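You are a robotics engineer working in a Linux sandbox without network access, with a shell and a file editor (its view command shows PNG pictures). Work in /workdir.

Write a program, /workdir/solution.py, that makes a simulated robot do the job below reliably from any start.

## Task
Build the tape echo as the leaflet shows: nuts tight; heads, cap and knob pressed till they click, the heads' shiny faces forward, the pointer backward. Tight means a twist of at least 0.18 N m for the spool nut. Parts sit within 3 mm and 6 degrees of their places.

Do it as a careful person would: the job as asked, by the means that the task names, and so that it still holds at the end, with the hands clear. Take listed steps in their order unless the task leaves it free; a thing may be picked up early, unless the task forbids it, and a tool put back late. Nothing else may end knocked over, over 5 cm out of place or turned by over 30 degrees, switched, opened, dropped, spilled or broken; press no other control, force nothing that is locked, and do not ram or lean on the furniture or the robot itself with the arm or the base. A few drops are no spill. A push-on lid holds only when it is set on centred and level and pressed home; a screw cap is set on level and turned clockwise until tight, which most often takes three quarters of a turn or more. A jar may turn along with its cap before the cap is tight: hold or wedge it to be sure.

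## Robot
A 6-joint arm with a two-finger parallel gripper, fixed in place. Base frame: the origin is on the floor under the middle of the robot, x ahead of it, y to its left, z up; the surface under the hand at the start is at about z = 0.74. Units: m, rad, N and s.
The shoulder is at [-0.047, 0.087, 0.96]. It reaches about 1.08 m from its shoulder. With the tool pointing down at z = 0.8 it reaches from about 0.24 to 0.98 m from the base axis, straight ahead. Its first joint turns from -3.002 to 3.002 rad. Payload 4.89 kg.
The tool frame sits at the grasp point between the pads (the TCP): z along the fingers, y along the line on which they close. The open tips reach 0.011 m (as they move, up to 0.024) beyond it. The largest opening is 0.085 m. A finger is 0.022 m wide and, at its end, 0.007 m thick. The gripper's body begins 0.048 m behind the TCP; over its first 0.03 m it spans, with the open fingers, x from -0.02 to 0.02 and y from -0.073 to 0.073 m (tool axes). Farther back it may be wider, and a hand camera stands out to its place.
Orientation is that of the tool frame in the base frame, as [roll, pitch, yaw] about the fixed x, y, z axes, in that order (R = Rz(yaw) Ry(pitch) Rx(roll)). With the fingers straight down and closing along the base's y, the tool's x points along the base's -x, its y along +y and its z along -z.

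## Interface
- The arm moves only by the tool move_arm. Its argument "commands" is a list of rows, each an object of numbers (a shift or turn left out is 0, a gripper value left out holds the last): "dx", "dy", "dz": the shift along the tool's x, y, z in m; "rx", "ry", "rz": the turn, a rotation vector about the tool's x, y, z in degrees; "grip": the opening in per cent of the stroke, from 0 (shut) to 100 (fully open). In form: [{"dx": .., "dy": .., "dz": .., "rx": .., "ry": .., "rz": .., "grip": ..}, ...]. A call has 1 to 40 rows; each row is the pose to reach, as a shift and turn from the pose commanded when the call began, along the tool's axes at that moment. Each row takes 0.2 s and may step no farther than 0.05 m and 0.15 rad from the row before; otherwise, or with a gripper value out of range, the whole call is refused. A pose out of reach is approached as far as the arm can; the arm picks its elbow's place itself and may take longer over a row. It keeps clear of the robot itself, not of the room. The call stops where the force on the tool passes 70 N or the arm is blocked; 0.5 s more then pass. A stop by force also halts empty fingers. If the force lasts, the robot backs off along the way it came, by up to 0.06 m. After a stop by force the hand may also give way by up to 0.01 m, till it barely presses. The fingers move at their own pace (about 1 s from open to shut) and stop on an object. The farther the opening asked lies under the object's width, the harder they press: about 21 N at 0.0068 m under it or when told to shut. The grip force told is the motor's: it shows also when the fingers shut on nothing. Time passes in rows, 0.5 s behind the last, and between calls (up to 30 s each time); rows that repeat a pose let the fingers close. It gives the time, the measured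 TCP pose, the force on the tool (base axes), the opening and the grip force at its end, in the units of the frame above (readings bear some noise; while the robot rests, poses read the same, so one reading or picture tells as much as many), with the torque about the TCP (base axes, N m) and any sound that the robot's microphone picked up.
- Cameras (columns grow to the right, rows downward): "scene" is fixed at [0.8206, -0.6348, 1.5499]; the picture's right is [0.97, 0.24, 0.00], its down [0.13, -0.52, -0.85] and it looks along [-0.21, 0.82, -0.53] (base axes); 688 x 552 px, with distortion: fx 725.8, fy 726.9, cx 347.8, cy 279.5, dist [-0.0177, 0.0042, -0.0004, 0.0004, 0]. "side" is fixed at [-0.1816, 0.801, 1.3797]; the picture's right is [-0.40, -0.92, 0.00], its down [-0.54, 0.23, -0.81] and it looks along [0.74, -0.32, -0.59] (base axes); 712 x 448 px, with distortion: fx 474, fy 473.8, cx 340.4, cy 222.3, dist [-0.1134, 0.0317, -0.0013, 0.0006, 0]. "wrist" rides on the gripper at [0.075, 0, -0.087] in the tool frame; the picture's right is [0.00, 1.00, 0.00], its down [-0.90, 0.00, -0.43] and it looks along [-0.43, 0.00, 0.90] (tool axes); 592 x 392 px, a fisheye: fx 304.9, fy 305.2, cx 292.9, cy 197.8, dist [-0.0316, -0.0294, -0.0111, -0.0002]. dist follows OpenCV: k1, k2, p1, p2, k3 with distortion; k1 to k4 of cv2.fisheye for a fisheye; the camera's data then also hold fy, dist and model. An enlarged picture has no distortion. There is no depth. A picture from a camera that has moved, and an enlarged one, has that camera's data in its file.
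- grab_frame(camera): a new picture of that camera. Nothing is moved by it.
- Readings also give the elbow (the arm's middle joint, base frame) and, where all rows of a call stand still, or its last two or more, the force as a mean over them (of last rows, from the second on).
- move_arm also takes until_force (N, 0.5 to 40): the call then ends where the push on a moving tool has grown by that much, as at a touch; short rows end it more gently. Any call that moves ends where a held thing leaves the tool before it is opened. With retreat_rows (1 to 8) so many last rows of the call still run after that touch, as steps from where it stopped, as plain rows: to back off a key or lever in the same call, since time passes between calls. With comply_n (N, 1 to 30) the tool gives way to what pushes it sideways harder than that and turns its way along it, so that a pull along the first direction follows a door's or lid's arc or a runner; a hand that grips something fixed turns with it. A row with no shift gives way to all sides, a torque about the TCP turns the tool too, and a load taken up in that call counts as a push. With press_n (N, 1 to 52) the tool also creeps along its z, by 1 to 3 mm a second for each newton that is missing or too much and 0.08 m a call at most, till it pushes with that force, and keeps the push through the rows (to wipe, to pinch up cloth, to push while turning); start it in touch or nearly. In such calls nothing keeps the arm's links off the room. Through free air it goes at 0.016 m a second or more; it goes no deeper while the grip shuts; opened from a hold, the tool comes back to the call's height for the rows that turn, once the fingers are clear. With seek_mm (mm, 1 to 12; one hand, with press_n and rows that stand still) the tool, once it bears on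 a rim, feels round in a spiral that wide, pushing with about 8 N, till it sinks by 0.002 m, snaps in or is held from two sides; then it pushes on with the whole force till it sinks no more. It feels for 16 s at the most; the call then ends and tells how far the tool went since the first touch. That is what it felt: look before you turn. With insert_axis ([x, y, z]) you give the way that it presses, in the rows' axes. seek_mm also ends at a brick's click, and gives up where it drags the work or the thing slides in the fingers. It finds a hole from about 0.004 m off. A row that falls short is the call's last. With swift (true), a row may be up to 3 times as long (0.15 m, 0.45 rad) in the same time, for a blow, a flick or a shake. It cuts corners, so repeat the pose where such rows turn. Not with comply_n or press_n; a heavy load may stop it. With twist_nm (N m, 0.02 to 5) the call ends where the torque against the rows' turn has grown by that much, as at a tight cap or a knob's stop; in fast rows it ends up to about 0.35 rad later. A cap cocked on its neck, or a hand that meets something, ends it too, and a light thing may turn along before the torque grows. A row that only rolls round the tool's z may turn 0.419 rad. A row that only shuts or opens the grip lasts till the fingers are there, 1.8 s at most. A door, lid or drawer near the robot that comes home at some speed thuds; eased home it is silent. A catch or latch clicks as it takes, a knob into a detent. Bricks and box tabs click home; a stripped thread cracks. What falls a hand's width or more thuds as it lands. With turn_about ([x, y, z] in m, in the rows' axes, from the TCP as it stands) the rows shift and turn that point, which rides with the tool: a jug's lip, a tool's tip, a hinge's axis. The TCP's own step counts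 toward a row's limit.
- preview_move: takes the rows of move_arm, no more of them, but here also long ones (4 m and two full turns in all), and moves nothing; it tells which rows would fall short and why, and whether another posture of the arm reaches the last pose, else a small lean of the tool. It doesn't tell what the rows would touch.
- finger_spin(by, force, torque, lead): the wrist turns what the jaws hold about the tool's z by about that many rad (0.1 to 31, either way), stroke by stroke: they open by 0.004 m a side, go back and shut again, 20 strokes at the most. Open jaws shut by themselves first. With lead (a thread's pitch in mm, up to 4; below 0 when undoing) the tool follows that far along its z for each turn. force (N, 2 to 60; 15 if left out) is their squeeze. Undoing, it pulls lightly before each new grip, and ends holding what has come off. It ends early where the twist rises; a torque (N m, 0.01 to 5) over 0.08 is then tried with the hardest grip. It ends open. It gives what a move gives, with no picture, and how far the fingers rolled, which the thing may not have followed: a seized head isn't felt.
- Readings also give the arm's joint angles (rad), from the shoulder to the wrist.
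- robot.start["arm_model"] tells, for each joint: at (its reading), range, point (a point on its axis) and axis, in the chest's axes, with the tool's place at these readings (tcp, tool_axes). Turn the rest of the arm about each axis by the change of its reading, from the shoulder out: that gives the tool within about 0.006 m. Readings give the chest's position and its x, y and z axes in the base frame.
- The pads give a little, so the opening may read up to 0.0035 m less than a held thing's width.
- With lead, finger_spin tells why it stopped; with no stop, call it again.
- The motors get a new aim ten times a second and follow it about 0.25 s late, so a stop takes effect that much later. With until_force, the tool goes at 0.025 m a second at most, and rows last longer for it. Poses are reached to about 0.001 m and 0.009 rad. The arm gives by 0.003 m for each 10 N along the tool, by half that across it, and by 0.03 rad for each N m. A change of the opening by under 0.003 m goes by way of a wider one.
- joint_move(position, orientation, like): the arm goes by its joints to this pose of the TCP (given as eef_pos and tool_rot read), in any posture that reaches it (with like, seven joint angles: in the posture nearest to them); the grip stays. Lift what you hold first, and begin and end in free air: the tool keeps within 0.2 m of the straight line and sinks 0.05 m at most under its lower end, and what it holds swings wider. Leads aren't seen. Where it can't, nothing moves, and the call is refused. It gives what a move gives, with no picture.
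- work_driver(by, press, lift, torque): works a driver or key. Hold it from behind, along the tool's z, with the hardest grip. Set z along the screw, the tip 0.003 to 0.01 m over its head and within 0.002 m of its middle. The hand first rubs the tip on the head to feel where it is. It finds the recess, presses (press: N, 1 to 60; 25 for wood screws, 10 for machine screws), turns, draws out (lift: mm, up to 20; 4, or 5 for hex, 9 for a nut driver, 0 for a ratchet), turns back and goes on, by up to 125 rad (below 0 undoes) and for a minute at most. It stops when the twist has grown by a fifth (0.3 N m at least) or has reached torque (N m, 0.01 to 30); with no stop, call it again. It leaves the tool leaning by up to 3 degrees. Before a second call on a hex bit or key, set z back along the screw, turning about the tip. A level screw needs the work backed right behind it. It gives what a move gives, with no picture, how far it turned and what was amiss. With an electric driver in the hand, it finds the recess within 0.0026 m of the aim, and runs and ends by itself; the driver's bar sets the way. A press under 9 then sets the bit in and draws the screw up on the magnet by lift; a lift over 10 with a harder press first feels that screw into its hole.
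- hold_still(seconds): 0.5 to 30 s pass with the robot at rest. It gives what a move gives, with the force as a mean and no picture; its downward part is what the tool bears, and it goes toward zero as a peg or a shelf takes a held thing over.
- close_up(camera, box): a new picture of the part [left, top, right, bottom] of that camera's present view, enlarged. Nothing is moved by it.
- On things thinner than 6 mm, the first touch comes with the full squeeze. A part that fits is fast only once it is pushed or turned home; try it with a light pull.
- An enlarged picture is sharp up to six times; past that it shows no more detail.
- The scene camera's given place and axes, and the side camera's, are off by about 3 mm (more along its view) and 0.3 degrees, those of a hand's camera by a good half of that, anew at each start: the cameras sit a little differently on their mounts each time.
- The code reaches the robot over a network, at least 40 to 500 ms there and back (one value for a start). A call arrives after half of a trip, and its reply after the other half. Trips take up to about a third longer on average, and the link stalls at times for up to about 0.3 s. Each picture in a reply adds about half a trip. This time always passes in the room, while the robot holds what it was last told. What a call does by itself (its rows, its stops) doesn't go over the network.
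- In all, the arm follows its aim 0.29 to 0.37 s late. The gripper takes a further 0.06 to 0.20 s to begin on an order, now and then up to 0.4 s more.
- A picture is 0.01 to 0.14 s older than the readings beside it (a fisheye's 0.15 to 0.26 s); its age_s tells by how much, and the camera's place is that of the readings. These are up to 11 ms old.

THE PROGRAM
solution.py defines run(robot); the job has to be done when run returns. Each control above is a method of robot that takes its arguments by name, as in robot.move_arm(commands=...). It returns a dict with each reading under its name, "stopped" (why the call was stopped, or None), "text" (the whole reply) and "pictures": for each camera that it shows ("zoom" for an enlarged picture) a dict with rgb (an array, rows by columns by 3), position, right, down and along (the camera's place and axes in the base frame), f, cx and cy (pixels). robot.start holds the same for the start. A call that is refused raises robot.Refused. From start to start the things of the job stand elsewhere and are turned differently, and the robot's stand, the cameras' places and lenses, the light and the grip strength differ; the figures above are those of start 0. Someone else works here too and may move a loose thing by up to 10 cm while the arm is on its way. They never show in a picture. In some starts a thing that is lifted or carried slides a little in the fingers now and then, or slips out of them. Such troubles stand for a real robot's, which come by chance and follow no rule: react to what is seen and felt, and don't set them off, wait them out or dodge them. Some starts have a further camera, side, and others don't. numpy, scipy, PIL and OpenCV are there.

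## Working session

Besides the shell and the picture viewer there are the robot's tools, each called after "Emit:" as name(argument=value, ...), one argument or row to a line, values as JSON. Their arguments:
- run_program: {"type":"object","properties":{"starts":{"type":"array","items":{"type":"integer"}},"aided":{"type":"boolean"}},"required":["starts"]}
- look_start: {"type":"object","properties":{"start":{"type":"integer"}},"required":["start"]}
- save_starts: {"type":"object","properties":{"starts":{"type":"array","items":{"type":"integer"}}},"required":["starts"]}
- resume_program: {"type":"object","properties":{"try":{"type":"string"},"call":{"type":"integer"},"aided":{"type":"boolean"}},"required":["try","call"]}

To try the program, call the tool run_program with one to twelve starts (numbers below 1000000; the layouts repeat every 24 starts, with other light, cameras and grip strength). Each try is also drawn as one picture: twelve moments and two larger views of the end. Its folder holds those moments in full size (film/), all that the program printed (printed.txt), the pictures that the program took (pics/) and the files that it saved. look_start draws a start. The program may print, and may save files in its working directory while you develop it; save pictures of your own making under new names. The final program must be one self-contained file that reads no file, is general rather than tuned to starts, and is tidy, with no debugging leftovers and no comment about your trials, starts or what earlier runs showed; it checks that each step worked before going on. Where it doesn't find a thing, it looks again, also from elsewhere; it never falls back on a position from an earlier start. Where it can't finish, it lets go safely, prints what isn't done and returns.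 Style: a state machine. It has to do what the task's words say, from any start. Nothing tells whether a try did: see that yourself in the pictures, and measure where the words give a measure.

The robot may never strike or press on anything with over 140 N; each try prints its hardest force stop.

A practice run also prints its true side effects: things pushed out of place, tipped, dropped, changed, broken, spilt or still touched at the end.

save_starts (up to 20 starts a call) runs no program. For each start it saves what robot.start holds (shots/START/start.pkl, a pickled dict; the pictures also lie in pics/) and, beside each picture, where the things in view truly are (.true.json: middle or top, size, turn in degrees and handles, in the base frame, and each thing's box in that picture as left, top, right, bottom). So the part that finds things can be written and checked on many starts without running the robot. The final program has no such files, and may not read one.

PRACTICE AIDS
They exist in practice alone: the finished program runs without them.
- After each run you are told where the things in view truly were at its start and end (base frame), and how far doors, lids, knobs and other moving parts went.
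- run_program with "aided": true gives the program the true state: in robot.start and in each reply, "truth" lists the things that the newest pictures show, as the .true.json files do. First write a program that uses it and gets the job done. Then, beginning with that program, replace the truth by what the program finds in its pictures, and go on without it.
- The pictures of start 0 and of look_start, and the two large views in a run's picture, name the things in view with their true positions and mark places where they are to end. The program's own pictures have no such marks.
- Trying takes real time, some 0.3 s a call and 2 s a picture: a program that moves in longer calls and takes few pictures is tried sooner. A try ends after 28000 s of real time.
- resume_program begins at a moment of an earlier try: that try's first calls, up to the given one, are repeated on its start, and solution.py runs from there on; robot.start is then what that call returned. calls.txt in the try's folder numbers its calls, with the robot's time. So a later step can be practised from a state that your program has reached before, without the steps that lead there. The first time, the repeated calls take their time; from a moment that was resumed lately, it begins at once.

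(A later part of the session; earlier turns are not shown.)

```bash
cd /workdir; cat src/00_head.py src/10_shapes.py src/20_vision.py
```

```text
"""Builds the tape echo as its leaflet shows.

Everything is found with the cameras by fitting measured shapes to the edges in the pictures. A state
machine then takes each part through look, pick, (set upright,) place, fit and check.
Lengths are in metres, except in the shape tables, which are in millimetres.
"""
import collections
import enum
import functools
import itertools

import cv2
import numpy as np
from numpy.lib.stride_tricks import sliding_window_view
from scipy import ndimage, sparse
from scipy.spatial.transform import Rotation

MM = 0.001
DEG = np.pi / 180
UP = np.array([0.0, 0.0, 1.0])


# ---------------------------------------------------------------- geometry

def dot(a, b):
    return np.einsum("...i,...i->...", a, b)


def norm(v):
    return np.sqrt(dot(v, v))


def unit(v):
    return v / np.maximum(norm(v), 1e-12)[..., None]


def turn(vector):
    """Rotation matrix of a rotation vector (or of many)."""
    vector = np.asarray(vector, float)
    return Rotation.from_rotvec(vector.reshape(-1, 3)).as_matrix().reshape(vector.shape + (3,))


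def turn_of(matrix):
    return Rotation.from_matrix(matrix.reshape(-1, 3, 3)).as_rotvec().reshape(matrix.shape[:-1])


def spin(angle):
    return turn(np.asarray(angle, float)[..., None] * UP)


def swing(a, b):
    """The shortest rotation that takes direction a to direction b."""
    axis = np.cross(a, b) + [1e-12, 0, 0]
    return turn(unit(axis) * np.arctan2(norm(axis), dot(a, b))[..., None])


def wrap(angle):
    return (angle + np.pi) % (2 * np.pi) - np.pi


def heading(v):
    return np.arctan2(v[..., 1], v[..., 0])


class Pose:
    """A rigid placement: position p and rotation matrix R."""

    def __init__(self, p=(0, 0, 0), R=None):
        self.p = np.array(p, float)
        self.R = np.eye(3) if R is None else np.array(R, float)

    def __matmul__(self, other):
        return Pose(self.p + self.R @ other.p, self.R @ other.R)

    def __call__(self, points):
        return self.p + np.asarray(points, float) @ self.R.T

    def local(self, points):
        return (np.asarray(points, float) - self.p) @ self.R

    def inverse(self):
        return Pose(-self.p @ self.R, self.R.T)

    def moved(self, shift):
        return Pose(self.p + shift, self.R)

    def tilt(self):
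        return np.arccos(np.clip(self.R[2, 2], -1, 1))


# ---------------------------------------------------------------- shapes

class Shape:
    """A body made of upright cylinders and boxes, with further lines drawn on it (all in mm).

    cylinders: (radius, bottom, top[, x, y]); boxes: (lowest corner, highest corner); lines: chains of points.
    """

    def __init__(self, cylinders=(), boxes=(), lines=(), step=1.5, edged=True):
        self.cylinders = np.array([(*c, 0, 0)[:5] for c in cylinders], float).reshape(-1, 5) * MM
        self.boxes = np.array(boxes, float).reshape(-1, 2, 3) * MM
        self.step = step * MM
        circles = []
        segments = [np.array(pair, float) * MM for line in lines for pair in zip(line, line[1:])]
        if edged:
            circles = [(r, z, x, y) for r, z0, z1, x, y in self.cylinders for z in (z0, z1)]
            for box in self.boxes:
                corners = np.array(list(itertools.product(*box.T)))
                segments += [corners[[i, i | k]] for i in range(8) for k in (1, 2, 4) if not i & k]
        points, tangents = [np.zeros((0, 3))], [np.zeros((0, 3))]
        for r, z, x, y in circles:
            a = np.linspace(0, 2 * np.pi, max(12, int(2 * np.pi * r / self.step)), endpoint=False)
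            points.append(np.c_[x + r * np.cos(a), y + r * np.sin(a), 0 * a + z])
            tangents.append(np.c_[-np.sin(a), np.cos(a), 0 * a])
        for a, b in segments:
            t = self._shares(norm(b - a))
            points.append(a + t[:, None] * (b - a))
            tangents.append(np.tile(unit(b - a), (len(t), 1)))
        self.points, self.tangents = np.vstack(points), np.vstack(tangents)
        flanks = [(r, z0 + t * (z1 - z0), x, y, s) for r, z0, z1, x, y in self.cylinders if edged
                  for t in self._shares(z1 - z0) for s in (-1, 1)]
        self.flanks = np.array(flanks).reshape(-1, 5)
        corners = np.vstack([self.points, *self.boxes, *([(x - r, y - r, z0), (x + r, y + r, z1)]
                                                         for r, z0, z1, x, y in self.cylinders)])
        self.bounds = corners.min(0), corners.max(0)
        self.corners = np.array(list(itertools.product(*zip(*self.bounds))))
        self.middle = (self.bounds[0] + self.bounds[1]) / 2
        self.radius = norm((self.points if len(self.points) else corners) - self.middle).max()

    def _shares(self, length):
        n = max(1, int(round(length / self.step)))
        return (np.arange(n) + 0.5) / n

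    def blocks(self, points, eye, slack=0.15 * MM):
        """Tells which points the body hides from the eye (both in the body's frame)."""
        way = eye - points + 1e-12
        (px, py, pz), (wx, wy, wz) = (np.moveaxis(v, -1, 0).copy() for v in (points, way))
        hidden = np.zeros(wx.shape, bool)

        def between(low, high, start, run):
            t0, t1 = (low + slack - start) / run, (high - slack - start) / run
            return np.minimum(t0, t1), np.maximum(t0, t1)

        def crossed(*spans):
            enters, leaves = zip(*spans)
            return functools.reduce(np.maximum, enters, 0) < functools.reduce(np.minimum, leaves, 1)

        for r, z0, z1, x, y in self.cylinders:
            a, b = wx * wx + wy * wy, (px - x) * wx + (py - y) * wy
            root = np.sqrt(np.maximum(b * b - a * ((px - x) ** 2 + (py - y) ** 2 - (r - slack) ** 2), 0))
            hidden |= crossed(((-b - root) / a, (root - b) / a), between(z0, z1, pz, wz))
        for low, high in self.boxes:
            hidden |= crossed(*map(between, low, high, (px, py, pz), (wx, wy, wz)))
        return hidden

    def outline(self, eye):
        """Edge points, their directions and their visibility from eyes (..., 3) in the body's frame."""
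        eye = eye[..., None, :]
        r, z, x, y, side = self.flanks.T
        away = eye[..., :2] - np.c_[x, y]
        a = heading(away) + side * np.arccos(np.minimum(r / norm(away), 1))
        flank = np.stack([x + r * np.cos(a), y + r * np.sin(a), 0 * a + z], -1)
        points = np.concatenate([np.broadcast_to(self.points, eye.shape[:-2] + self.points.shape), flank], -2)
        tangents = np.vstack([self.tangents, np.tile(UP, (len(r), 1))])
        end_on = np.abs(dot(unit(eye - points), tangents)) > 0.95
        return points, tangents, ~self.blocks(points, eye) & ~end_on

    def distance(self, points):
        """Signed distance of points (in the body's frame) from the body."""
        px, py, pz = axes = np.moveaxis(points, -1, 0).copy()

        def beyond(value, low, high):
            return np.maximum(low - value, value - high)

        solids = [list(map(beyond, axes, low, high)) for low, high in self.boxes]
        solids += [[np.hypot(px - x, py - y) - r, beyond(pz, z0, z1)] for r, z0, z1, x, y in self.cylinders]
        return functools.reduce(np.minimum, (np.sqrt(sum(np.maximum(gap, 0) ** 2 for gap in gaps))
                                             + np.minimum(functools.reduce(np.maximum, gaps), 0) for gaps in solids))

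    def normals(self, points):
        probes = points[:, None] + 1e-5 * np.eye(3)
        return unit(self.distance(probes) - self.distance(points)[:, None])

    def skin(self):
        """Points spread over the body's surface."""
        axes = [np.arange(low - self.step / 3, high + self.step, self.step) for low, high in zip(*self.bounds)]
        points = np.stack(np.meshgrid(*axes), -1).reshape(-1, 3)
        points = points[np.abs(self.distance(points)) < self.step / 2]
        return points - self.normals(points) * self.distance(points)[:, None]


def rectangle(x, y, width, depth, z=0):
    return [(x + i * width / 2, y + k * depth / 2, z) for i, k in ((-1, -1), (1, -1), (1, 1), (-1, 1), (-1, -1))]


def circle(radius, z, x=0, y=0):
    return [(x + radius * np.cos(a), y + radius * np.sin(a), z) for a in np.linspace(0, 2 * np.pi, 17)]


# ---------------------------------------------------------------- pictures and fitting

class View:
    """An enlarged (distortion-free) picture with its camera.

    `mount` corrects the camera's given place, `white` is the colour that the deck's plate has in it.
    """

    def __init__(self, picture, mount=Pose(), white=np.zeros(3)):
        axes = np.array([picture["right"], picture["down"], picture["along"]], float).T
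        self.given = Pose(picture["position"], Rotation.from_matrix(axes).as_matrix())
        self.camera = self.given @ mount
        self.f = float(picture["f"])
        self.centre = np.array([picture["cx"], picture["cy"]]) - 0.5
        self.rgb = cv2.GaussianBlur(np.asarray(picture["rgb"], np.float32), (0, 0), 0.9)
        self.tone = np.log(self.rgb + 20)
        self.size = np.array(self.rgb.shape[1::-1])
        self.white, self.screens = white, []

    def project(self, points):
        q = self.camera.local(points)
        return self.centre + self.f * q[..., :2] / np.maximum(q[..., 2:], 1e-3)

    def rays(self, pixels):
        q = (pixels - self.centre) / self.f
        return unit(np.concatenate([q, np.ones_like(q[..., :1])], -1)) @ self.camera.R.T

    def on_level(self, pixels, z):
        rays = self.rays(pixels)
        return self.camera.p + rays * (z - self.camera.p[2]) / np.minimum(rays[..., 2:], -1e-3)

    def scale(self, point):
        """Pixels for a metre at a point."""
        return self.f / max(self.camera.local(point)[2], 0.01)

    def rim(self, points):
        """How far out in the picture points lie: 0 in its middle, 1 at its border."""
        return np.abs(2 * self.project(points) / self.size - 1).max(-1)

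    def shows(self, points, margin=3):
        """Tells which points lie in the picture with none of the known bodies in front of them."""
        pixels = self.project(points)
        clear = ((pixels > margin) & (pixels < self.size - 1 - margin)).all(-1)
        for shape, pose in self.screens:
            clear &= ~shape.blocks(pose.local(points), pose.local(self.camera.p))
        return clear

    def gap(self, points):
        """The least signed distance of points from the known bodies."""
        return min(shape.distance(pose.local(points)).min() for shape, pose in self.screens)

    def sample(self, image, pixels):
        flat = pixels.reshape(-1, pixels.shape[-2], 2).astype(np.float32)
        values = cv2.remap(image, flat, None, cv2.INTER_LINEAR, borderMode=cv2.BORDER_REPLICATE)
        return values.reshape(pixels.shape[:-1] + image.shape[2:])

    def colours(self, points):
        """Lightness, redness and blueness at the points, as logarithms and against the plate's colour."""
        red, green, blue = np.moveaxis(np.log(self.sample(self.rgb, self.project(points)) + 8), -1, 0)
        return np.stack([(red + green + blue) / 3, red - green, blue - green], -1) - self.white

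    def edges(self, shape, pose, reach):
        """Looks for the shape's edges within `reach` of where the pose puts them.

        Gives the edge points, the normals of the planes through the eye and the edges found, the
        points' distances from these planes and a trust in each from 0 to 1.
        """
        points, tangents, seen = shape.outline(pose.local(self.camera.p))
        points, tangents = pose(points[seen]), tangents[seen] @ pose.R.T
        seen = self.shows(points)
        points, tangents = points[seen], tangents[seen]
        if not len(points):
            return points, points, np.zeros(0), np.zeros(0)
        pixels = self.project(points)
        along = unit(self.project(points + 1e-4 * tangents) - pixels)
        across = along[:, ::-1] * (-1, 1)
        span = max(1.5, reach * self.scale(points.mean(0)))
        stride = max(0.5, min(1.0, span / 12))
        lag = int(round(1.25 / stride))
        steps = stride * np.arange(-int(span / stride) - lag - 1, int(span / stride) + lag + 2)
        line = pixels[:, None] + across[:, None] * steps[:, None]
        wide = np.clip(0.25 * shape.step * self.scale(points.mean(0)), 1, 3)
        strips = np.array([self.sample(self.tone, line + k * wide * along[:, None]) for k in (-1, 0, 1)])
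        jumps = strips[:, :, 2 * lag:] - strips[:, :, :-2 * lag]
        jump = np.maximum(norm(jumps.mean(0)) - 0.5 * norm(jumps[0] - jumps[2]), 0)
        before, here, after = jump[:, :-2], jump[:, 1:-1], jump[:, 2:]
        steps = steps[lag + 1:-lag - 1]
        trust = here ** 2 / (here ** 2 + 0.07 ** 2) * ((here >= before) & (here > after))
        merit = trust * here ** 0.25 * np.exp(-0.8 * (steps / span) ** 2)
        k = np.arange(len(points)), merit.argmax(1)
        fine = 0.5 * (before[k] - after[k]) / np.minimum(before[k] - 2 * here[k] + after[k], -1e-6)
        found = pixels + across * (steps[k[1]] + stride * np.clip(fine, -1, 1))[:, None]
        normals = unit(np.cross(self.rays(found), self.rays(found + along)))
        return points, normals, dot(normals, points - self.camera.p), trust[k]


def fit(shape, pose, views, reaches, stiff=np.zeros(6), frame=np.eye(3), contacts=None):
    """Moves the pose until the shape's edges lie on those in the views.

    `stiff` holds the pose near its start: three shifts and three turns along the axes of `frame`, each as
    a number of edge points that pull it back. `contacts` gives for a pose the points that must touch
    something, with the normals and the gaps there.
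    """
    start, lever = pose, shape.radius
    for reach in reaches:
        found = [view.edges(shape, pose, reach) for view in views]
        count = sum(len(edges[0]) for edges in found)
        if count < 8:
            break
        if contacts:
            points, normals, gaps = contacts(pose)
            found.append((points, normals, gaps, np.full(len(gaps), 0.1 * count * reach / MM)))
        points, normals, misses, trust = map(np.concatenate, zip(*found))
        slopes = np.c_[normals @ frame, np.cross(points - pose.p, normals) @ frame / lever]
        drift = np.r_[(pose.p - start.p) @ frame, turn_of(pose.R @ start.R.T) @ frame * lever]
        step, weights = np.zeros(6), trust.copy()
        for width in (0.7, 0.45, 0.3):
            weights[:count] = (trust / (1 + ((misses + slopes @ step) / (width * reach)) ** 2) ** 2)[:count]
            normal = slopes.T * weights @ slopes + np.diag(stiff + 0.05)
            step = -np.linalg.solve(normal, slopes.T @ (weights * misses) + stiff * drift)
        pose = Pose(pose.p + frame @ step[:3], turn(frame @ step[3:] / lever) @ pose.R)
    return pose


def support(shape, pose, views, slack):
    """The share of the shape's visible edges that the views show, and these edges' length in a view."""
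    _, _, misses, trust = map(np.concatenate, zip(*(v.edges(shape, pose, 1.5 * slack) for v in views)))
    share = (trust * np.exp(-0.5 * (misses / slack) ** 2)).sum() / (len(trust) + 5)
    return float(share), len(trust) * shape.step / len(views)


def evenness(shape, pose, view, slack):
    """How well a view shows the shape's edges in their worst direction, against all of them."""
    _, normals, misses, trust = view.edges(shape, pose, 1.5 * slack)
    shown = trust * np.exp(-0.5 * (misses / slack) ** 2)
    weights = np.cos(heading(normals @ view.camera.R) - np.arange(8)[:, None] * np.pi / 8) ** 6
    share = (shown.sum() + 0.1) / (len(shown) + 1)
    return ((weights @ shown / share + 1) / (weights.sum(1) + 1)).min()


def calibrate(shape, pose, mount, views, reaches):
    """Fits a level body's place and the camera's true place on its mount to views from several sides."""
    lever = 0.2
    doubt = np.r_[np.full(4, 1e-3), np.full(3, 0.1), np.full(3, 0.8)]
    for reach in reaches:
        found = []
        for view in views:
            view.camera = view.given @ mount
            points, normals, misses, trust = view.edges(shape, pose, reach)
            axes = view.given.R
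            found.append((np.c_[normals, np.cross(points - pose.p, normals)[:, 2] / lever, -normals @ axes,
                                np.cross(normals, points - view.camera.p) @ axes / lever], misses, trust))
        slopes, misses, trust = map(np.concatenate, zip(*found))
        drift = np.r_[np.zeros(4), mount.p, turn_of(mount.R) * lever]
        step = np.zeros(10)
        for width in (0.7, 0.45, 0.3):
            weights = trust / (1 + ((misses + slopes @ step) / (width * reach)) ** 2) ** 2
            step = -np.linalg.solve(slopes.T * weights @ slopes + np.diag(doubt),
                                    slopes.T @ (weights * misses) + doubt * drift)
        pose = Pose(pose.p + step[:3], spin(step[3] / lever) @ pose.R)
        mount = Pose(mount.p + step[4:7], turn(step[7:] / lever) @ mount.R)
    for view in views:
        view.camera = view.given @ mount
    return pose, mount
```

```bash
cd /workdir; cat src/30_bench.py src/40_parts.py
```

```text
# ---------------------------------------------------------------- the work place
# All in mm in the deck's frame: origin in the middle of its top plate, x to the right, y backward, z up.

TABLE_Z, BOARD_Z = -62, -50
PLATE_HEIGHT = 0.74 - TABLE_Z * MM
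HEAD_X = (-48, -18, 12)
GUIDE_POSTS = ((-98, -64), (-112, -12), (112, -12))
CAPSTAN, PINCH_POST, SPINDLES, SHAFT = (66, -22), (66, -47), ((-78, 46), (78, 46)), (0, 50)

DECK_MARKS = Shape(lines=[rectangle(0, 0, 264, 174)] + [rectangle(x, -50, 22, 26) for x in HEAD_X], step=3)
POSTS = Shape([(3, 0, 26, *at) for at in (*GUIDE_POSTS, CAPSTAN)] + [(3, 0, 31, *PINCH_POST), (3, 0, 12, *SHAFT)]
              + [(5.6, 0, 3.7, *at) for at in (*GUIDE_POSTS, CAPSTAN, PINCH_POST)]
              + [(17, 0, 5, *at) for at in SPINDLES] + [(4, 0, 32, *at) for at in SPINDLES]
              + [(3, 0, 13.5, x, -50) for x in (-71, 35)]
              + [(1.75, 0, 8.3, x, y) for x in HEAD_X for y in (-55, -45)], step=3)
BENCH = Shape(boxes=[((-135, -90, -120), (135, 90, 0)), ((-370, -105, -120), (370, 105, BOARD_Z)),
                     ((-600, -370, -120), (600, 225, TABLE_Z))], edged=False)
LEVELS = [Shape(boxes=[box / MM], edged=False) for box in BENCH.boxes[1:]]
ROOM = Shape([(25, TABLE_Z, 1200, x, 170) for x in (-590, 590)],
             [((-1500, 225, -100), (1500, 500, 1200)), ((-1200, -300, -100), (-610, 225, 1200))], edged=False)
LEAFLET = Shape(boxes=[((-212, 0, 0), (212, 120, 310))], edged=False)
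LEAFLET_FOOT = Pose(np.array([0, 119, TABLE_Z]) * MM, turn([-12 * DEG, 0, 0]))


def find_deck(view):
    """The deck's pose by its row of red, yellow and green squares, or None."""
    red, green, blue = np.moveaxis(view.tone, -1, 0)
    spots = []
    for mask in (red - green > 0.5, (green - blue > 0.5) & (np.abs(red - green - 0.15) < 0.25),
                 (green - red > 0.2) & (green - blue > 0.1)):
        _, _, stats, middles = cv2.connectedComponentsWithStats(mask.astype(np.uint8))
        spots.append(view.on_level(middles[1:][stats[1:, cv2.CC_STAT_AREA] > 10], PLATE_HEIGHT))
    best, deck = 0.3, None
    for left, right in itertools.product(spots[0], spots[2]):
        middle = (left + right) / 2
        if abs(norm(right - left) - 60 * MM) < 12 * MM and (norm(spots[1] - middle) < 10 * MM).any():
            R = spin(heading(right - left))
            pose = fit(DECK_MARKS, Pose(middle - R @ [HEAD_X[1] * MM, -50 * MM, 0], R), [view],
                       np.array([12, 10, 8, 6, 4, 3, 2, 2]) * MM, np.array([0, 0, 1, 1e3, 1e3, 0]))
            score, _ = support(DECK_MARKS, pose, [view], 1.2 * MM)
            if score > best:
                best, deck = score, Pose(pose.p, spin(heading(pose.R[:, 0])))
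    return deck


def floor_under(deck, points):
    """The height of the table, the board or the deck's plate under points."""
    local = deck.local(points)
    level = np.full(local.shape[:-1], TABLE_Z * MM)
    for low, high in BENCH.boxes[1::-1]:
        level[((local[..., :2] > low[:2]) & (local[..., :2] < high[:2])).all(-1)] = high[2]
    return deck.p[2] + level


def on_bench(deck, points, margin):
    """Tells which points lie over the table and clear of the leaflet."""
    x, y, _ = deck.local(points).T / MM
    free = LEAFLET.distance((deck @ LEAFLET_FOOT).local(points)) > margin
    return free & (np.abs(x) < 600) & (y > -365) & (y < 227)


# ---------------------------------------------------------------- the parts

# Colours as the lowest and the highest (lightness, redness, blueness); see View.colours.
RED = (-2.0, 0.4, -0.25), (0.5, 1.3, 0.25)
YELLOW = (-1.5, -0.02, -1.5), (0.5, 0.25, -0.5)
GREEN = (-2.0, -0.8, -0.55), (0.2, -0.33, -0.08)
BLUE = (-1.6, -0.6, 0.28), (0.5, -0.12, 0.7)
BRASS = (-1.9, -0.12, -0.8), (0.7, 0.28, -0.22)
WHITE = (-0.55, -0.08, -0.1), (0.8, 0.12, 0.2)
METAL = (-1.0, -0.08, -0.06), (0.8, 0.1, 0.2)
DARK_INK = (-2.5, -0.08, -0.7), (-0.8, 0.2, 0.25)
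PALE_INK = (-1.0, -0.12, -0.15), (0.8, 0.2, 0.2)
BLACK = (-2.5, -0.08, -0.15), (-0.85, 0.15, 0.25)
GLOSSY_BLACK = (-2.5, -0.08, -0.15), (-0.55, 0.15, 0.25)
MIRROR = (-1.3, -0.12, -0.15), (0.8, 0.15, 0.22)
ANY = (-9, -9, -9), (9, 9, 9)

LETTER_E = [[(-4.5, -5.5), (4.4, -5.5), (4.4, -3.6), (-2.2, -3.6), (-2.2, -0.95), (3.7, -0.95), (3.7, 0.95),
             (-2.2, 0.95), (-2.2, 3.6), (4.4, 3.6), (4.4, 5.5), (-4.5, 5.5)]]
LETTER_P = [[(-4.65, -5.5), (-2.35, -5.5), (-2.35, -1.6), (1.6, -1.6), (3.7, -0.6), (4.6, 2), (3.7, 4.6),
             (1.6, 5.5), (-4.65, 5.5)], [(-2.35, 0.25), (1.2, 0.25), (2.3, 2), (1.2, 3.65), (-2.35, 3.65)]]
LETTER_R = [[(-4.5, -5.15), (-2.3, -5.15), (-2.3, -1.2), (0.2, -1.2), (2.4, -5.15), (4.9, -5.15), (2.3, -0.7),
             (4.2, 0.8), (4.2, 3.4), (1.8, 5.15), (-4.5, 5.15)],
            [(-2.3, 0.5), (1.1, 0.5), (2.1, 2), (1.1, 3.45), (-2.3, 3.45)]]
TURNED, FLIPPED = np.diag([-1.0, -1, 1]), np.diag([1.0, -1, -1])

# How a part lies: on level ground, between the table and the board's edge, or caught on anything at any angle.
Lie = enum.Enum("Lie", "FLAT LEANING LODGED")


def likeness(colours, span):
    """How well colours lie within a span (..., 2, 3), from 0 to 1."""
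    excess = np.maximum(np.maximum(span[..., 0, :] - colours, colours - span[..., 1, :]), 0) / (0.3, 0.1, 0.12)
    return np.exp(-dot(excess, excess))


class Kind:
    """A sort of part: its shape (from the middle of its underside), its paint and its symmetry.

    `patches` are (colour, outline) on its flat faces, later ones over earlier ones. A `round_` kind looks
    the same at any turn about its axis; `same` is a half turn that leaves it as it was, and `twin` one
    that changes only its paint.
    """

    def __init__(self, name, colour, cylinders=(), boxes=(), patches=(), lines=(), round_=True, same=None,
                 twin=None, step=1.5):
        self.name, self.round, self.twin = name, round_, twin
        self.same = np.array([np.eye(3)] + ([] if same is None else [same]))
        self.shape = Shape(cylinders, boxes, [outline for _, outline in patches] + list(lines), step)
        self.palette = list(dict.fromkeys([colour] + [paint for paint, _ in patches]))
        skin = self.shape.skin()
        self.hull = np.vstack([skin, self.shape.points])
        marks = [Shape(lines=[outline], step=0.5).points for _, outline in patches]
        marks = [np.stack(np.meshgrid(*(np.arange(low, high + 1e-6, 0.6 * step * MM) for low, high
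                                        in zip(mark.min(0), mark.max(0)))), -1).reshape(-1, 3) for mark in marks]
        skin = np.vstack([skin[norm(skin[:, None] - self.shape.points).min(1) > 0.9 * step * MM], *marks])
        paint, keep = np.zeros(len(skin), int), np.ones(len(skin), bool)
        for patch, outline in patches:
            outline = np.array(outline)
            axis = np.ptp(outline, axis=0).argmin()
            flat = np.delete(outline, axis, 1).astype(np.float32)
            for i in np.flatnonzero(np.abs(skin[:, axis] / MM - outline[0, axis]) < 1):
                depth = cv2.pointPolygonTest(flat, tuple(np.delete(skin[i], axis) / MM), True)
                paint[i] = self.palette.index(patch) if depth > 0 else paint[i]
                keep[i] &= abs(depth) > 0.5 and (depth < 0 or patch is not ANY)
        self.skin, self.paint = skin[keep], paint[keep]
        self.normals, self.palette = self.shape.normals(self.skin), np.array(self.palette)
        turns = spin(np.arange(0, 360, 10) * DEG)
        size = np.ptp(self.shape.bounds, axis=0)
        sides = swing(np.vstack([np.eye(3), -np.eye(3)])[np.tile(size < 3 * size.min(), 2)], UP)
        tilts = turn(np.array([0, 18, 34])[:, None, None] * DEG * turns[::3, :, 0])
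        spiral = spin(np.arange(200) * 2.4) @ turn(np.arccos(np.linspace(1, -1, 200))[:, None] * [1, 0, 0])
        self.rotations = {Lie.FLAT: self._distinct(turns @ sides[:, None]),
                          Lie.LEANING: self._distinct(tilts[:, :, None] @ turns[::1 if same is not None else 2]),
                          Lie.LODGED: (spiral[:, None] @ turns[:1 if cylinders else 18]).reshape(-1, 3, 3)}

    def _distinct(self, rotations):
        kept = rotations.reshape(-1, 3, 3)[:1]
        for R in rotations.reshape(-1, 3, 3):
            if self.angle(kept, R).min() > 4 * DEG:
                kept = np.concatenate([kept, [R]])
        return kept

    def slant(self, a, b):
        """The least angle between the axes in two ways of standing (of `a` there may be many)."""
        return np.arccos(np.clip(dot((a[..., None, :, :] @ self.same)[..., 2], b[:, 2]).max(-1), -1, 1))

    def angle(self, a, b):
        """The least angle between two ways of standing (of `a` there may be many)."""
        cosine = ((a[..., None, :, :] @ self.same * b).sum((-1, -2)).max(-1) - 1) / 2
        return self.slant(a, b) if self.round else np.arccos(np.clip(cosine, -1, 1))

    def faces(self, eye, stride=1):
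        """Tells which points of the skin face the eyes (..., 3) in the part's frame."""
        eye, skin = eye[..., None, :], self.skin[::stride]
        return (dot(unit(eye - skin), self.normals[::stride]) > 0.3) & ~self.shape.blocks(skin, eye)


def bore(radius, height):
    return [(ANY, circle(radius, 0)), (ANY, circle(radius, height))]


def head(name, colour, ink, letter):
    plate = [(x, -11.3, z) for x, z, _ in rectangle(0, 15.25, 12, 8.5)]
    strokes = [(paint, [(x, y, 21) for x, y in line + line[:1]]) for paint, line in zip((ink, colour), letter)]
    return Kind(name, colour, boxes=[((-8.95, -11, 0), (8.95, 11, 20.5))], round_=False, twin=Pose(R=TURNED),
                patches=[(MIRROR, plate), *strokes, *((ANY, circle(2.1, 0, 0, y)) for y in (-5, 5))],
                lines=[rectangle(0, 0, 17.9, 22, 9.8)])


def spool(name, colour, core):
    return Kind(name, colour, [(29, 0, 1.8), (core, 1.8, 11.2), (29, 11.2, 13)], patches=bore(4.4, 13),
                same=FLIPPED, step=2.5)


ERASE = head("erase head", RED, PALE_INK, LETTER_E)
RECORD = head("record head", YELLOW, DARK_INK, LETTER_R)
PLAY = head("play head", GREEN, PALE_INK, LETTER_P)
COVER = Kind("head cover", BLACK, round_=False, same=TURNED, step=3,
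             boxes=[((-45.5, -17, 20), (45.5, 17, 28))]
             + [((x, -17, 0), (x + 2, 17, 20)) for x in (-45.5, 43.5)]
             + [((x, -10, 0), (x + 15, 10, 3.3)) for x in (-60.5, 45.5)],
             patches=[(MIRROR, rectangle(0, 0, 74, 6, 28.2))]
             + [(ANY, circle(3.75, z, x)) for x in (-53, 53) for z in (0, 3.3)])
ROLLER = Kind("guide roller", WHITE, [(11, 0, 3), (9, 3, 14), (11, 14, 17)], patches=bore(3.4, 17), same=FLIPPED)
SLEEVE = Kind("capstan sleeve", BRASS, [(8, 0, 18)], patches=bore(3.4, 18), same=FLIPPED)
PINCH = Kind("pinch roller", BLACK, [(15.5, 0, 16)], same=FLIPPED,
             patches=[(METAL, circle(7, z)) for z in (0, 16)] + bore(3.4, 16))
CAP = Kind("roller cap", MIRROR, [(9, 0, 11.6)], patches=[(ANY, circle(3.3, 0))])
FULL_SPOOL, EMPTY_SPOOL = spool("full spool", RED, 25), spool("empty spool", BLUE, 10)
NUT = Kind("spool nut", METAL, [(8, 0, 3), (13, 3, 12)], patches=bore(3.3, 12))
KNOB = Kind("speed knob", GLOSSY_BLACK, [(14, 0, 3), (11.8, 3, 17.5)], round_=False,
            patches=[(WHITE, rectangle(0, 6.65, 1.8, 11.7, 18)), (ANY, circle(3.3, 0))])


class Seat:
    """Where a part belongs, in mm in the deck's frame; at the height `entry` it meets the top of its post."""

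    def __init__(self, kind, place, height, entry, clicks=False, screws=False):
        self.kind, self.clicks, self.screws = kind, clicks, screws
        self.place, self.entry = Pose(np.array([*place, height]) * MM), (entry - height) * MM
        self.name = f"{kind.name} at {place[0]}, {place[1]} mm on the deck"
        self.turns = (spin(np.arange(0, 360 if kind.round else 1, 10) * DEG)[:, None] @ kind.same).reshape(-1, 3, 3)


# The leaflet's steps, in their order.
SEATS = [*(Seat(kind, (x, -50), 0, 8.3, clicks=True) for kind, x in zip((ERASE, RECORD, PLAY), HEAD_X)),
         Seat(COVER, (-18, -50), 0, 13.5),
         *(Seat(ROLLER, place, 3.7, 26) for place in GUIDE_POSTS),
         Seat(SLEEVE, CAPSTAN, 3.7, 26),
         Seat(PINCH, PINCH_POST, 3.7, 31),
         Seat(CAP, PINCH_POST, 22.5, 31, clicks=True),
         *(Seat(kind, place, 5, 32) for kind, place in zip((FULL_SPOOL, EMPTY_SPOOL), SPINDLES)),
         *(Seat(NUT, place, 18.5, 32, screws=True) for place in SPINDLES),
         Seat(KNOB, SHAFT, 3.7, 12, clicks=True)]
```

```bash
cd /workdir; cat src/45_search.py
```

```text
# ---------------------------------------------------------------- finding parts in pictures

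REACHES = np.array([2.2, 1.5, 1.0, 0.7]) * MM
LEVEL, FREE = np.array([0, 0, 20, 200, 200, 0]), np.full(6, 0.3)
BELIEVED, SEEN = 0.33, 0.3
SEATED = 1.8 * MM
# By how many mm rounded edges make a part in the hand look farther away than it is.
LOOKS_FARTHER = {ERASE: 2.5, RECORD: 2.5, PLAY: 2.5, COVER: 3, CAP: 2.5, KNOB: 2}


class Part:
    """A part in some pose, weighed against views.

    `score` is the share of its edges and colours that they bear out; `weight`, which also grows with
    the length of these edges, decides between rival accounts of the same spot.
    """

    def __init__(self, kind, pose, views=(), lie=Lie.FLAT):
        self.kind, self.pose, self.lie, self.score, self.weight = kind, pose, lie, 0.0, 0.0
        if views:
            skin, matches, facing = pose(kind.skin), [], 0
            for view in views:
                seen = kind.faces(pose.local(view.camera.p))
                matches.extend(likeness(view.colours(skin), kind.palette[kind.paint])[seen & view.shows(skin)])
                facing += seen.sum()
            distance = np.mean([norm(view.camera.p - pose.p) for view in views])
            slack, slant = 0.2 * MM + 0.0015 * distance, kind.slant(pose.R, np.eye(3))
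            share, length = support(kind.shape, pose, views, slack)
            if slant > 45 * DEG:  # any straight edge of the bench has the flanks of a lying part, but not its ends
                share *= min(1, 0.3 + np.mean([evenness(kind.shape, pose, view, slack) for view in views]))
            self.score = share * np.sum(matches) / np.sqrt((len(matches) + 1) * (facing + 1))
            self.weight = self.score * length ** 0.25 * (0.8 if lie is Lie.LODGED else 1 if slant < 2 * DEG else 0.93)

    def middle(self):
        return self.pose(self.kind.shape.middle)

    def covers(self, points, margin):
        return self.kind.shape.distance(self.pose.local(points)).min() < margin

    def overlaps(self, other):
        apart = norm(self.middle() - other.middle())
        return apart < self.kind.shape.radius + other.kind.shape.radius and (
            apart < 12 * MM or any(a.covers(b.pose(b.kind.hull), -2.5 * MM) for a, b in ((self, other), (other, self))))


def spots(view, deck):
    """Places round the deck where the picture has edges in all directions, each as (strength, point)."""
    scale = view.scale(view.on_level(view.size / 2, deck.p[2] + BOARD_Z * MM))
    shrink = min(1.0, 1 / (MM * scale))
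    tone = cv2.resize(view.tone, None, fx=shrink, fy=shrink, interpolation=cv2.INTER_AREA)
    dy, dx = np.gradient(cv2.GaussianBlur(tone, (0, 0), 0.7), axis=(0, 1))
    energy = dot(dx, dx) + dot(dy, dy) + 0.06 ** 2
    xx, xy, yy = (cv2.GaussianBlur(dot(a, b) / energy, (0, 0), 9) for a, b in ((dx, dx), (dx, dy), (dy, dy)))
    strength = (xx + yy) / 2 - np.hypot((xx - yy) / 2, xy)
    rows, columns = np.nonzero((strength == ndimage.maximum_filter(strength, 11)) & (strength > 0.045))
    pixels = (np.c_[columns, rows] + 0.5) / shrink
    points = view.on_level(pixels, deck.p[2] + (BOARD_Z + 4) * MM)
    over_deck = floor_under(deck, view.on_level(pixels, deck.p[2] + 10 * MM)) > deck.p[2] - MM
    good = on_bench(deck, points, 8 * MM) & view.shows(points, 8) & ~over_deck
    return list(zip((strength[rows, columns] * (1 - view.rim(points) ** 2 / 2))[good], points[good]))


def bumps(views, deck, point, size, known):
    """Places round a point where something unknown of about a size stands up, each as (strength, point).

    Flat marks look the same from two sides; a body doesn't.
    """
    ticks = np.arange(-170, 171) * MM
    grid = point + np.stack(np.meshgrid(ticks, ticks, 0), -1)[:, :, 0]
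    grid[..., 2] = floor_under(deck, grid)
    for shape, pose in views[0].screens:
        top = grid * (1, 1, 0) + (pose.p[2] + shape.bounds[1][2]) * UP
        on_top = shape.distance(pose.local(top)) < 0.1 * MM
        grid[on_top] = top[on_top]
    seen = np.ptp([ndimage.minimum_filter(grid[..., 2], 9), ndimage.maximum_filter(grid[..., 2], 9)], axis=0) < MM
    for view in views:
        seen &= view.shows(grid + MM * UP)
        for part in known:
            seen &= ~part.kind.shape.blocks(part.pose.local(grid), part.pose.local(view.camera.p), -3 * MM)
    change = (views[0].colours(grid) - views[1].colours(grid)) * seen[..., None]
    sheen = cv2.GaussianBlur(change, (0, 0), 12) / (cv2.GaussianBlur(seen * 1.0, (0, 0), 12)[..., None] + 1e-3)
    relief = ndimage.grey_opening(norm(change - sheen) * seen, 3)
    strength = cv2.GaussianBlur(relief ** 2 / (relief ** 2 + 0.25 ** 2), (0, 0), 0.6 * size / MM)
    peaks = (strength == ndimage.maximum_filter(strength, 11)) & (strength > 0.03)
    return sorted(zip(strength[peaks], grid[peaks] + 10 * MM * UP), key=lambda bump: -bump[0])


def match(kind, view, point, rotations):
    """Slides the kind's outline and colours over the picture round a point, for each of the rotations.

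    Gives for each rotation its best weight and where the part's middle then seems to be.
    """
    cell, body, shift = kind.shape.radius / 14, 15, 13
    way = point - view.camera.p
    frame = swing(view.camera.R[:, 2], unit(way)) @ view.camera.R
    axes = frame[:, :2]
    size = 2 * (body + shift) + 1
    ticks = (np.arange(2 * size) + 0.5 - size) * cell / 2
    grid = point + np.stack(np.meshgrid(ticks, ticks), -1) @ axes.T
    tone, colours = (cv2.resize(image.astype(np.float32), (size, size), interpolation=cv2.INTER_AREA)
                     for image in (view.sample(view.tone, view.project(grid)), view.colours(grid)))
    dy, dx = np.gradient(cv2.GaussianBlur(tone, (0, 0), 0.6), axis=(0, 1))
    slopes = np.array([norm(dy * np.cos(a) - dx * np.sin(a)) for a in np.arange(8) * np.pi / 8])
    slopes = np.maximum(slopes - np.roll(slopes, 4, 0), 0)
    maps = np.concatenate([slopes / (slopes + 0.05), likeness(colours, kind.palette[:, None, None])])
    maps = np.where(view.shows(grid[::2, ::2]), maps, 0.35).astype(np.float32)
    windows = sliding_window_view(maps, (2 * shift + 1,) * 2, (1, 2)).reshape(-1, (2 * shift + 1) ** 2)

    eyes = kind.shape.middle - way @ rotations
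    turned = rotations.swapaxes(1, 2) @ frame

    def slide(points, layers, seen):
        x, y, z = np.moveaxis((points - kind.shape.middle) @ turned, -1, 0)
        columns, rows = np.clip(np.rint([x, y] / (cell + cell * z / norm(way))).astype(int) + body, 0, 2 * body)
        cells = (layers * (2 * body + 1) + rows) * (2 * body + 1) + columns
        template = sparse.csr_matrix((np.ones(seen.sum(), np.float32), (np.nonzero(seen)[0], cells[seen])),
                                     (len(rotations), len(windows)))
        return template @ windows / (seen.sum(1)[:, None] + 1)

    points, tangents, seen = kind.shape.outline(eyes)
    scores = slide(points, np.rint(heading(tangents @ turned) * 8 / np.pi).astype(int) % 8, seen)
    scores *= slide(kind.skin[::3], 8 + kind.paint[::3], kind.faces(eyes, 3))
    rows, columns = np.divmod(scores.argmax(1), 2 * shift + 1)
    return (scores.max(1) * (seen.sum(1) * kind.shape.step) ** 0.25,
            point + (np.c_[columns, rows] - shift) * cell @ axes.T)


def footing(kind, deck, pose):
    """The points of a part nearest to the board and to the table, with the normals and the gaps there."""
    hull = deck.local(pose(kind.hull))
    points = [hull[[level.distance(hull).argmin()]] for level in LEVELS]
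    return (deck(np.vstack(points)),
            np.vstack([level.normals(point) for level, point in zip(LEVELS, points)]) @ deck.R.T,
            np.hstack([level.distance(point) for level, point in zip(LEVELS, points)]))


def standing(kind, R, eye, through, deck, lie):
    """The poses in which a part, turned by R and seen with its middle in one direction, rests on something."""
    hull = (kind.hull - kind.shape.middle) @ R.T
    low = hull[:, 2].min()
    feet, poses = hull[hull[:, 2] < low + 2.5 * MM], []
    for level in deck.p[2] + np.array([0, BOARD_Z, TABLE_Z]) * MM:
        middle = eye + (through - eye) * (level - low - eye[2]) / (through - eye)[2]
        pose = Pose(middle - R @ kind.shape.middle, R)
        borne = feet[np.abs(floor_under(deck, middle + feet) - level) < MM]
        if not len(borne) or not on_bench(deck, middle + hull[::5], -2 * MM).all():
            continue
        if lie is Lie.LEANING:
            astride = R[2, 2] > 0.999 and len(borne) < len(feet) and not poses
            fitting = astride or np.abs(footing(kind, deck, pose)[2]).max() < 7 * MM
        else:
            balanced = (borne @ np.transpose(circle(1, 0))).max(0).min() > -4 * MM
            fitting = balanced and BENCH.distance(deck.local(middle + hull)).min() > -5 * MM
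        poses += [pose] if fitting else []
    return poses


def lodged(kind, R, views, through):
    """The pose of a part that is turned by about R, with its distance in the first view taken from the others."""
    pose = fit(kind.shape, Pose(through - R @ kind.shape.middle, R), views[:1], rough_reaches(kind).repeat(2), FREE)
    ray = unit(pose(kind.shape.middle) - views[0].camera.p)
    poses = [pose.moved(depth * MM * ray) for depth in range(-70, 71, 2)]
    poses = [pose for pose in poses if abs(views[0].gap(pose(kind.hull[::7]))) < 8 * MM]
    return sorted(poses, key=lambda pose: -Part(kind, pose, views[1:]).score)[:1]


def rough_reaches(kind):
    return np.sqrt(kind.shape.radius * MM) * np.array([0.9, 0.6])


def refit(kind, pose, views, deck, lie):
    """Fits a kind from a rough pose to the views that show it best; gives the outcome and its twin."""
    views = sorted(views, key=lambda view: view.rim(pose(kind.shape.middle)))[:5]
    seen = np.array([view.shows(pose(kind.hull[::20])).mean() for view in views])
    views = [view for view, share in zip(views, seen) if share > max(0.4, 0.8 * seen.max())][:3]
    if not views:
        return []
    reaches = np.r_[rough_reaches(kind), REACHES]
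    slowly = reaches.repeat((1, 2, 3, 2, 1, 1))
    if lie is Lie.LEANING:
        pose = fit(kind.shape, pose, views, slowly, FREE, contacts=functools.partial(footing, kind, deck))
        borne = np.abs(footing(kind, deck, pose)[2]).max() < 3 * MM
    elif lie is Lie.LODGED and len(views) > 1:
        pose = fit(kind.shape, pose, views, slowly, FREE)
        borne = -5.5 * MM < views[0].gap(pose(kind.hull)) < 3 * MM
    else:
        pose, borne = fit(kind.shape, pose, views, reaches, LEVEL), True
    return [Part(kind, pose @ way, views, lie) for way in (Pose(), kind.twin) if way and borne]


def accounts(kind, views, point, deck, lie):
    """Yields lists of fitted parts of a kind that may lie at a point in the first view, the likeliest first."""
    rotations = kind.rotations[lie]
    weights, middles = match(kind, views[0], point, rotations)
    weights *= np.where(rotations[:, 2, 2] > 0.999, 1, 0.85)
    least, left = max(0.15, 0.65 * weights.max()), 3 + (lie is not Lie.FLAT) if kind.round else 5
    for best in np.argsort(-weights)[:100 if lie is not Lie.LODGED else None]:
        if weights[best] < least or not left:
            continue
        R, middle = rotations[best], middles[best]
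        if lie is Lie.LODGED:
            poses = lodged(kind, R, views, middle)
        else:
            poses = standing(kind, R, views[0].camera.p, middle, deck, lie)
        if poses or lie is Lie.LODGED:
            left -= 1
            weights[kind.slant(rotations, R) < (14 if lie is Lie.LEANING else 35) * DEG] = 0
            yield [part for pose in poses for part in refit(kind, pose, views, deck, lie)]


def recognise(kinds, views, point, deck, enough, anyhow=False):
    """Accounts of what lies at a point in the first view, the best first.

    Unless a flat pose has `enough` of a score, leaning ones are tried at the board's edges. With `anyhow` and
    several views, all others are tried as long as none convinces.
    """
    ticks = np.arange(-12, 13) * MM
    colours = views[0].colours(point + np.stack(np.meshgrid(ticks, ticks, 0), -1)[:, :, 0])
    kinds = [kind for kind in kinds if (likeness(colours, kind.palette[0]) > 0.7).mean() > 0.08]
    around = floor_under(deck, point + np.array(circle(50, 0)) * MM) - deck.p[2]
    at_edge = around.min() < (BOARD_Z - 1) * MM < around.max()
    found = []
    for lie, possible, needless in zip(Lie, (True, at_edge, anyhow and len(views) > 1), (1, enough, 0.62)):
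        if not possible or any(part.score > needless for part in found):
            continue
        sources = [accounts(kind, views, point, deck, lie) for kind in kinds]
        firsts = [next(source, []) for source in sources]
        found += sum(firsts, [])
        least = 0.7 * max([0.2] + [part.weight for part in found])
        for source, first in zip(sources, firsts):
            if len(kinds) == 1 or any(part.weight > least for part in first):
                found += sum(source, [])
    return sorted(found, key=lambda part: -part.weight)


def find_parts(wanted, views, deck, known):
    """The parts of the wanted kinds (a list with repeats) round the deck, other than the known ones."""
    seeds = sorted(((strength, point, view) for view in views for strength, point in spots(view, deck)),
                   key=lambda seed: -seed[0])
    found, chosen, tried = [], [], []
    for _, point, view in seeds:
        sure = [part for part in chosen if part.score > 0.5]
        if len(sure) == len(wanted):
            break
        ray = point + np.linspace(-0.03, 0.03, 13)[:, None] * unit(point - view.camera.p)
        if any(part.covers(ray, 2 * MM) for part in [*sure, *known]) or sum(norm(point - p) < 12 * MM for p in tried) > 1:
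            continue
        tried.append(point)
        found += recognise(dict.fromkeys(wanted), [view] + [v for v in views if v is not view], point, deck, 0.55)
        chosen, left = [], list(wanted)
        for part in sorted(found, key=lambda part: -part.weight):
            if part.score > BELIEVED and part.kind in left and not any(map(part.overlaps, [*chosen, *known])):
                chosen.append(part)
                left.remove(part.kind)
    return chosen


def find_strays(kind, views, deck, point, known):
    """What may be a part of a kind that lies anywhere and anyhow in two views of a point, the likeliest first."""
    strays = {}
    for strength, place in bumps(views, deck, point, kind.shape.radius, known)[:5]:
        found = [part for order in (views, views[::-1]) for part in recognise([kind], order, place, deck, 0.7, True)
                 if part.score > 0.25 and not any(map(part.overlaps, [*known, *strays]))]
        if found:
            strays[max(found, key=lambda part: part.weight)] = strength
    return sorted(strays, key=lambda part: -part.weight * strays[part] ** 0.5)


def in_hand(kind, tool, hold, view):
    """A held part as a view shows it; `hold` is where it lay in the tool's frame, before it may have slid.

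    One picture tells the distance only roughly, so a small shift across the fingers counts by half.
    """
    pose = tool @ hold
    middle = pose(kind.shape.middle)
    ray = unit(middle - view.camera.p)
    stiff = np.array([0.1, 5, 0.1, 100, 3, 0.3 if kind is KNOB else 100])

    def settled(shift, pitch):
        R = turn(pitch * DEG * tool.R[:, 1]) @ pose.R
        start = Pose(middle + shift * MM - R @ kind.shape.middle, R)
        return Part(kind, fit(kind.shape, start, [view], np.r_[3 * MM, REACHES], stiff, tool.R), [view])

    kept = max((settled(depth * ray, 0) for depth in (0, 3)), key=lambda part: part.score)
    slid = max((settled(tool.R @ (x, 0, z), pitch) for x, z, pitch in
                itertools.product((-5, -1, 3), (-3, 1, 5, 9), (-14, 0, 14))), key=lambda part: part.score)
    best = slid if slid.score > 1.15 * kept.score else kept
    shift = (best.middle() - middle - LOOKS_FARTHER.get(kind, 1) * MM * ray) @ tool.R
    shift -= np.clip(shift[0] / 2, -MM, MM) * (ray @ tool.R) / (ray @ tool.R[:, 0])
    best.pose = best.pose.moved(middle + tool.R @ (shift * (1, 0, 1)) - best.middle())
    return best


def on_post(seat, deck, views):
    """The seat's part as views show it on its post, at any height and either way up."""
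    kind, home = seat.kind, deck @ seat.place
    upside_down = Pose(2 * kind.shape.middle * UP, FLIPPED) if seat.screws else None
    starts = [home.moved(rise * UP) @ way for rise in np.arange(0, seat.entry + 3 * MM, 3 * MM)
              for way in (Pose(), kind.twin, upside_down) if way]
    stiff = np.array([40, 40, 0.3, 60, 60, 0.3])
    return max((Part(kind, fit(kind.shape, start, views, np.r_[3 * MM, REACHES], stiff), views) for start in starts),
               key=lambda part: part.score)


def sits(part, home, slack):
    """Tells whether a part is seen to stand as in its home pose, at most `slack` higher."""
    return (part.score >= SEEN and abs((part.middle() - home(part.kind.shape.middle))[2]) < slack
            and part.kind.angle(part.pose.R, home.R) < 4 * DEG)
```

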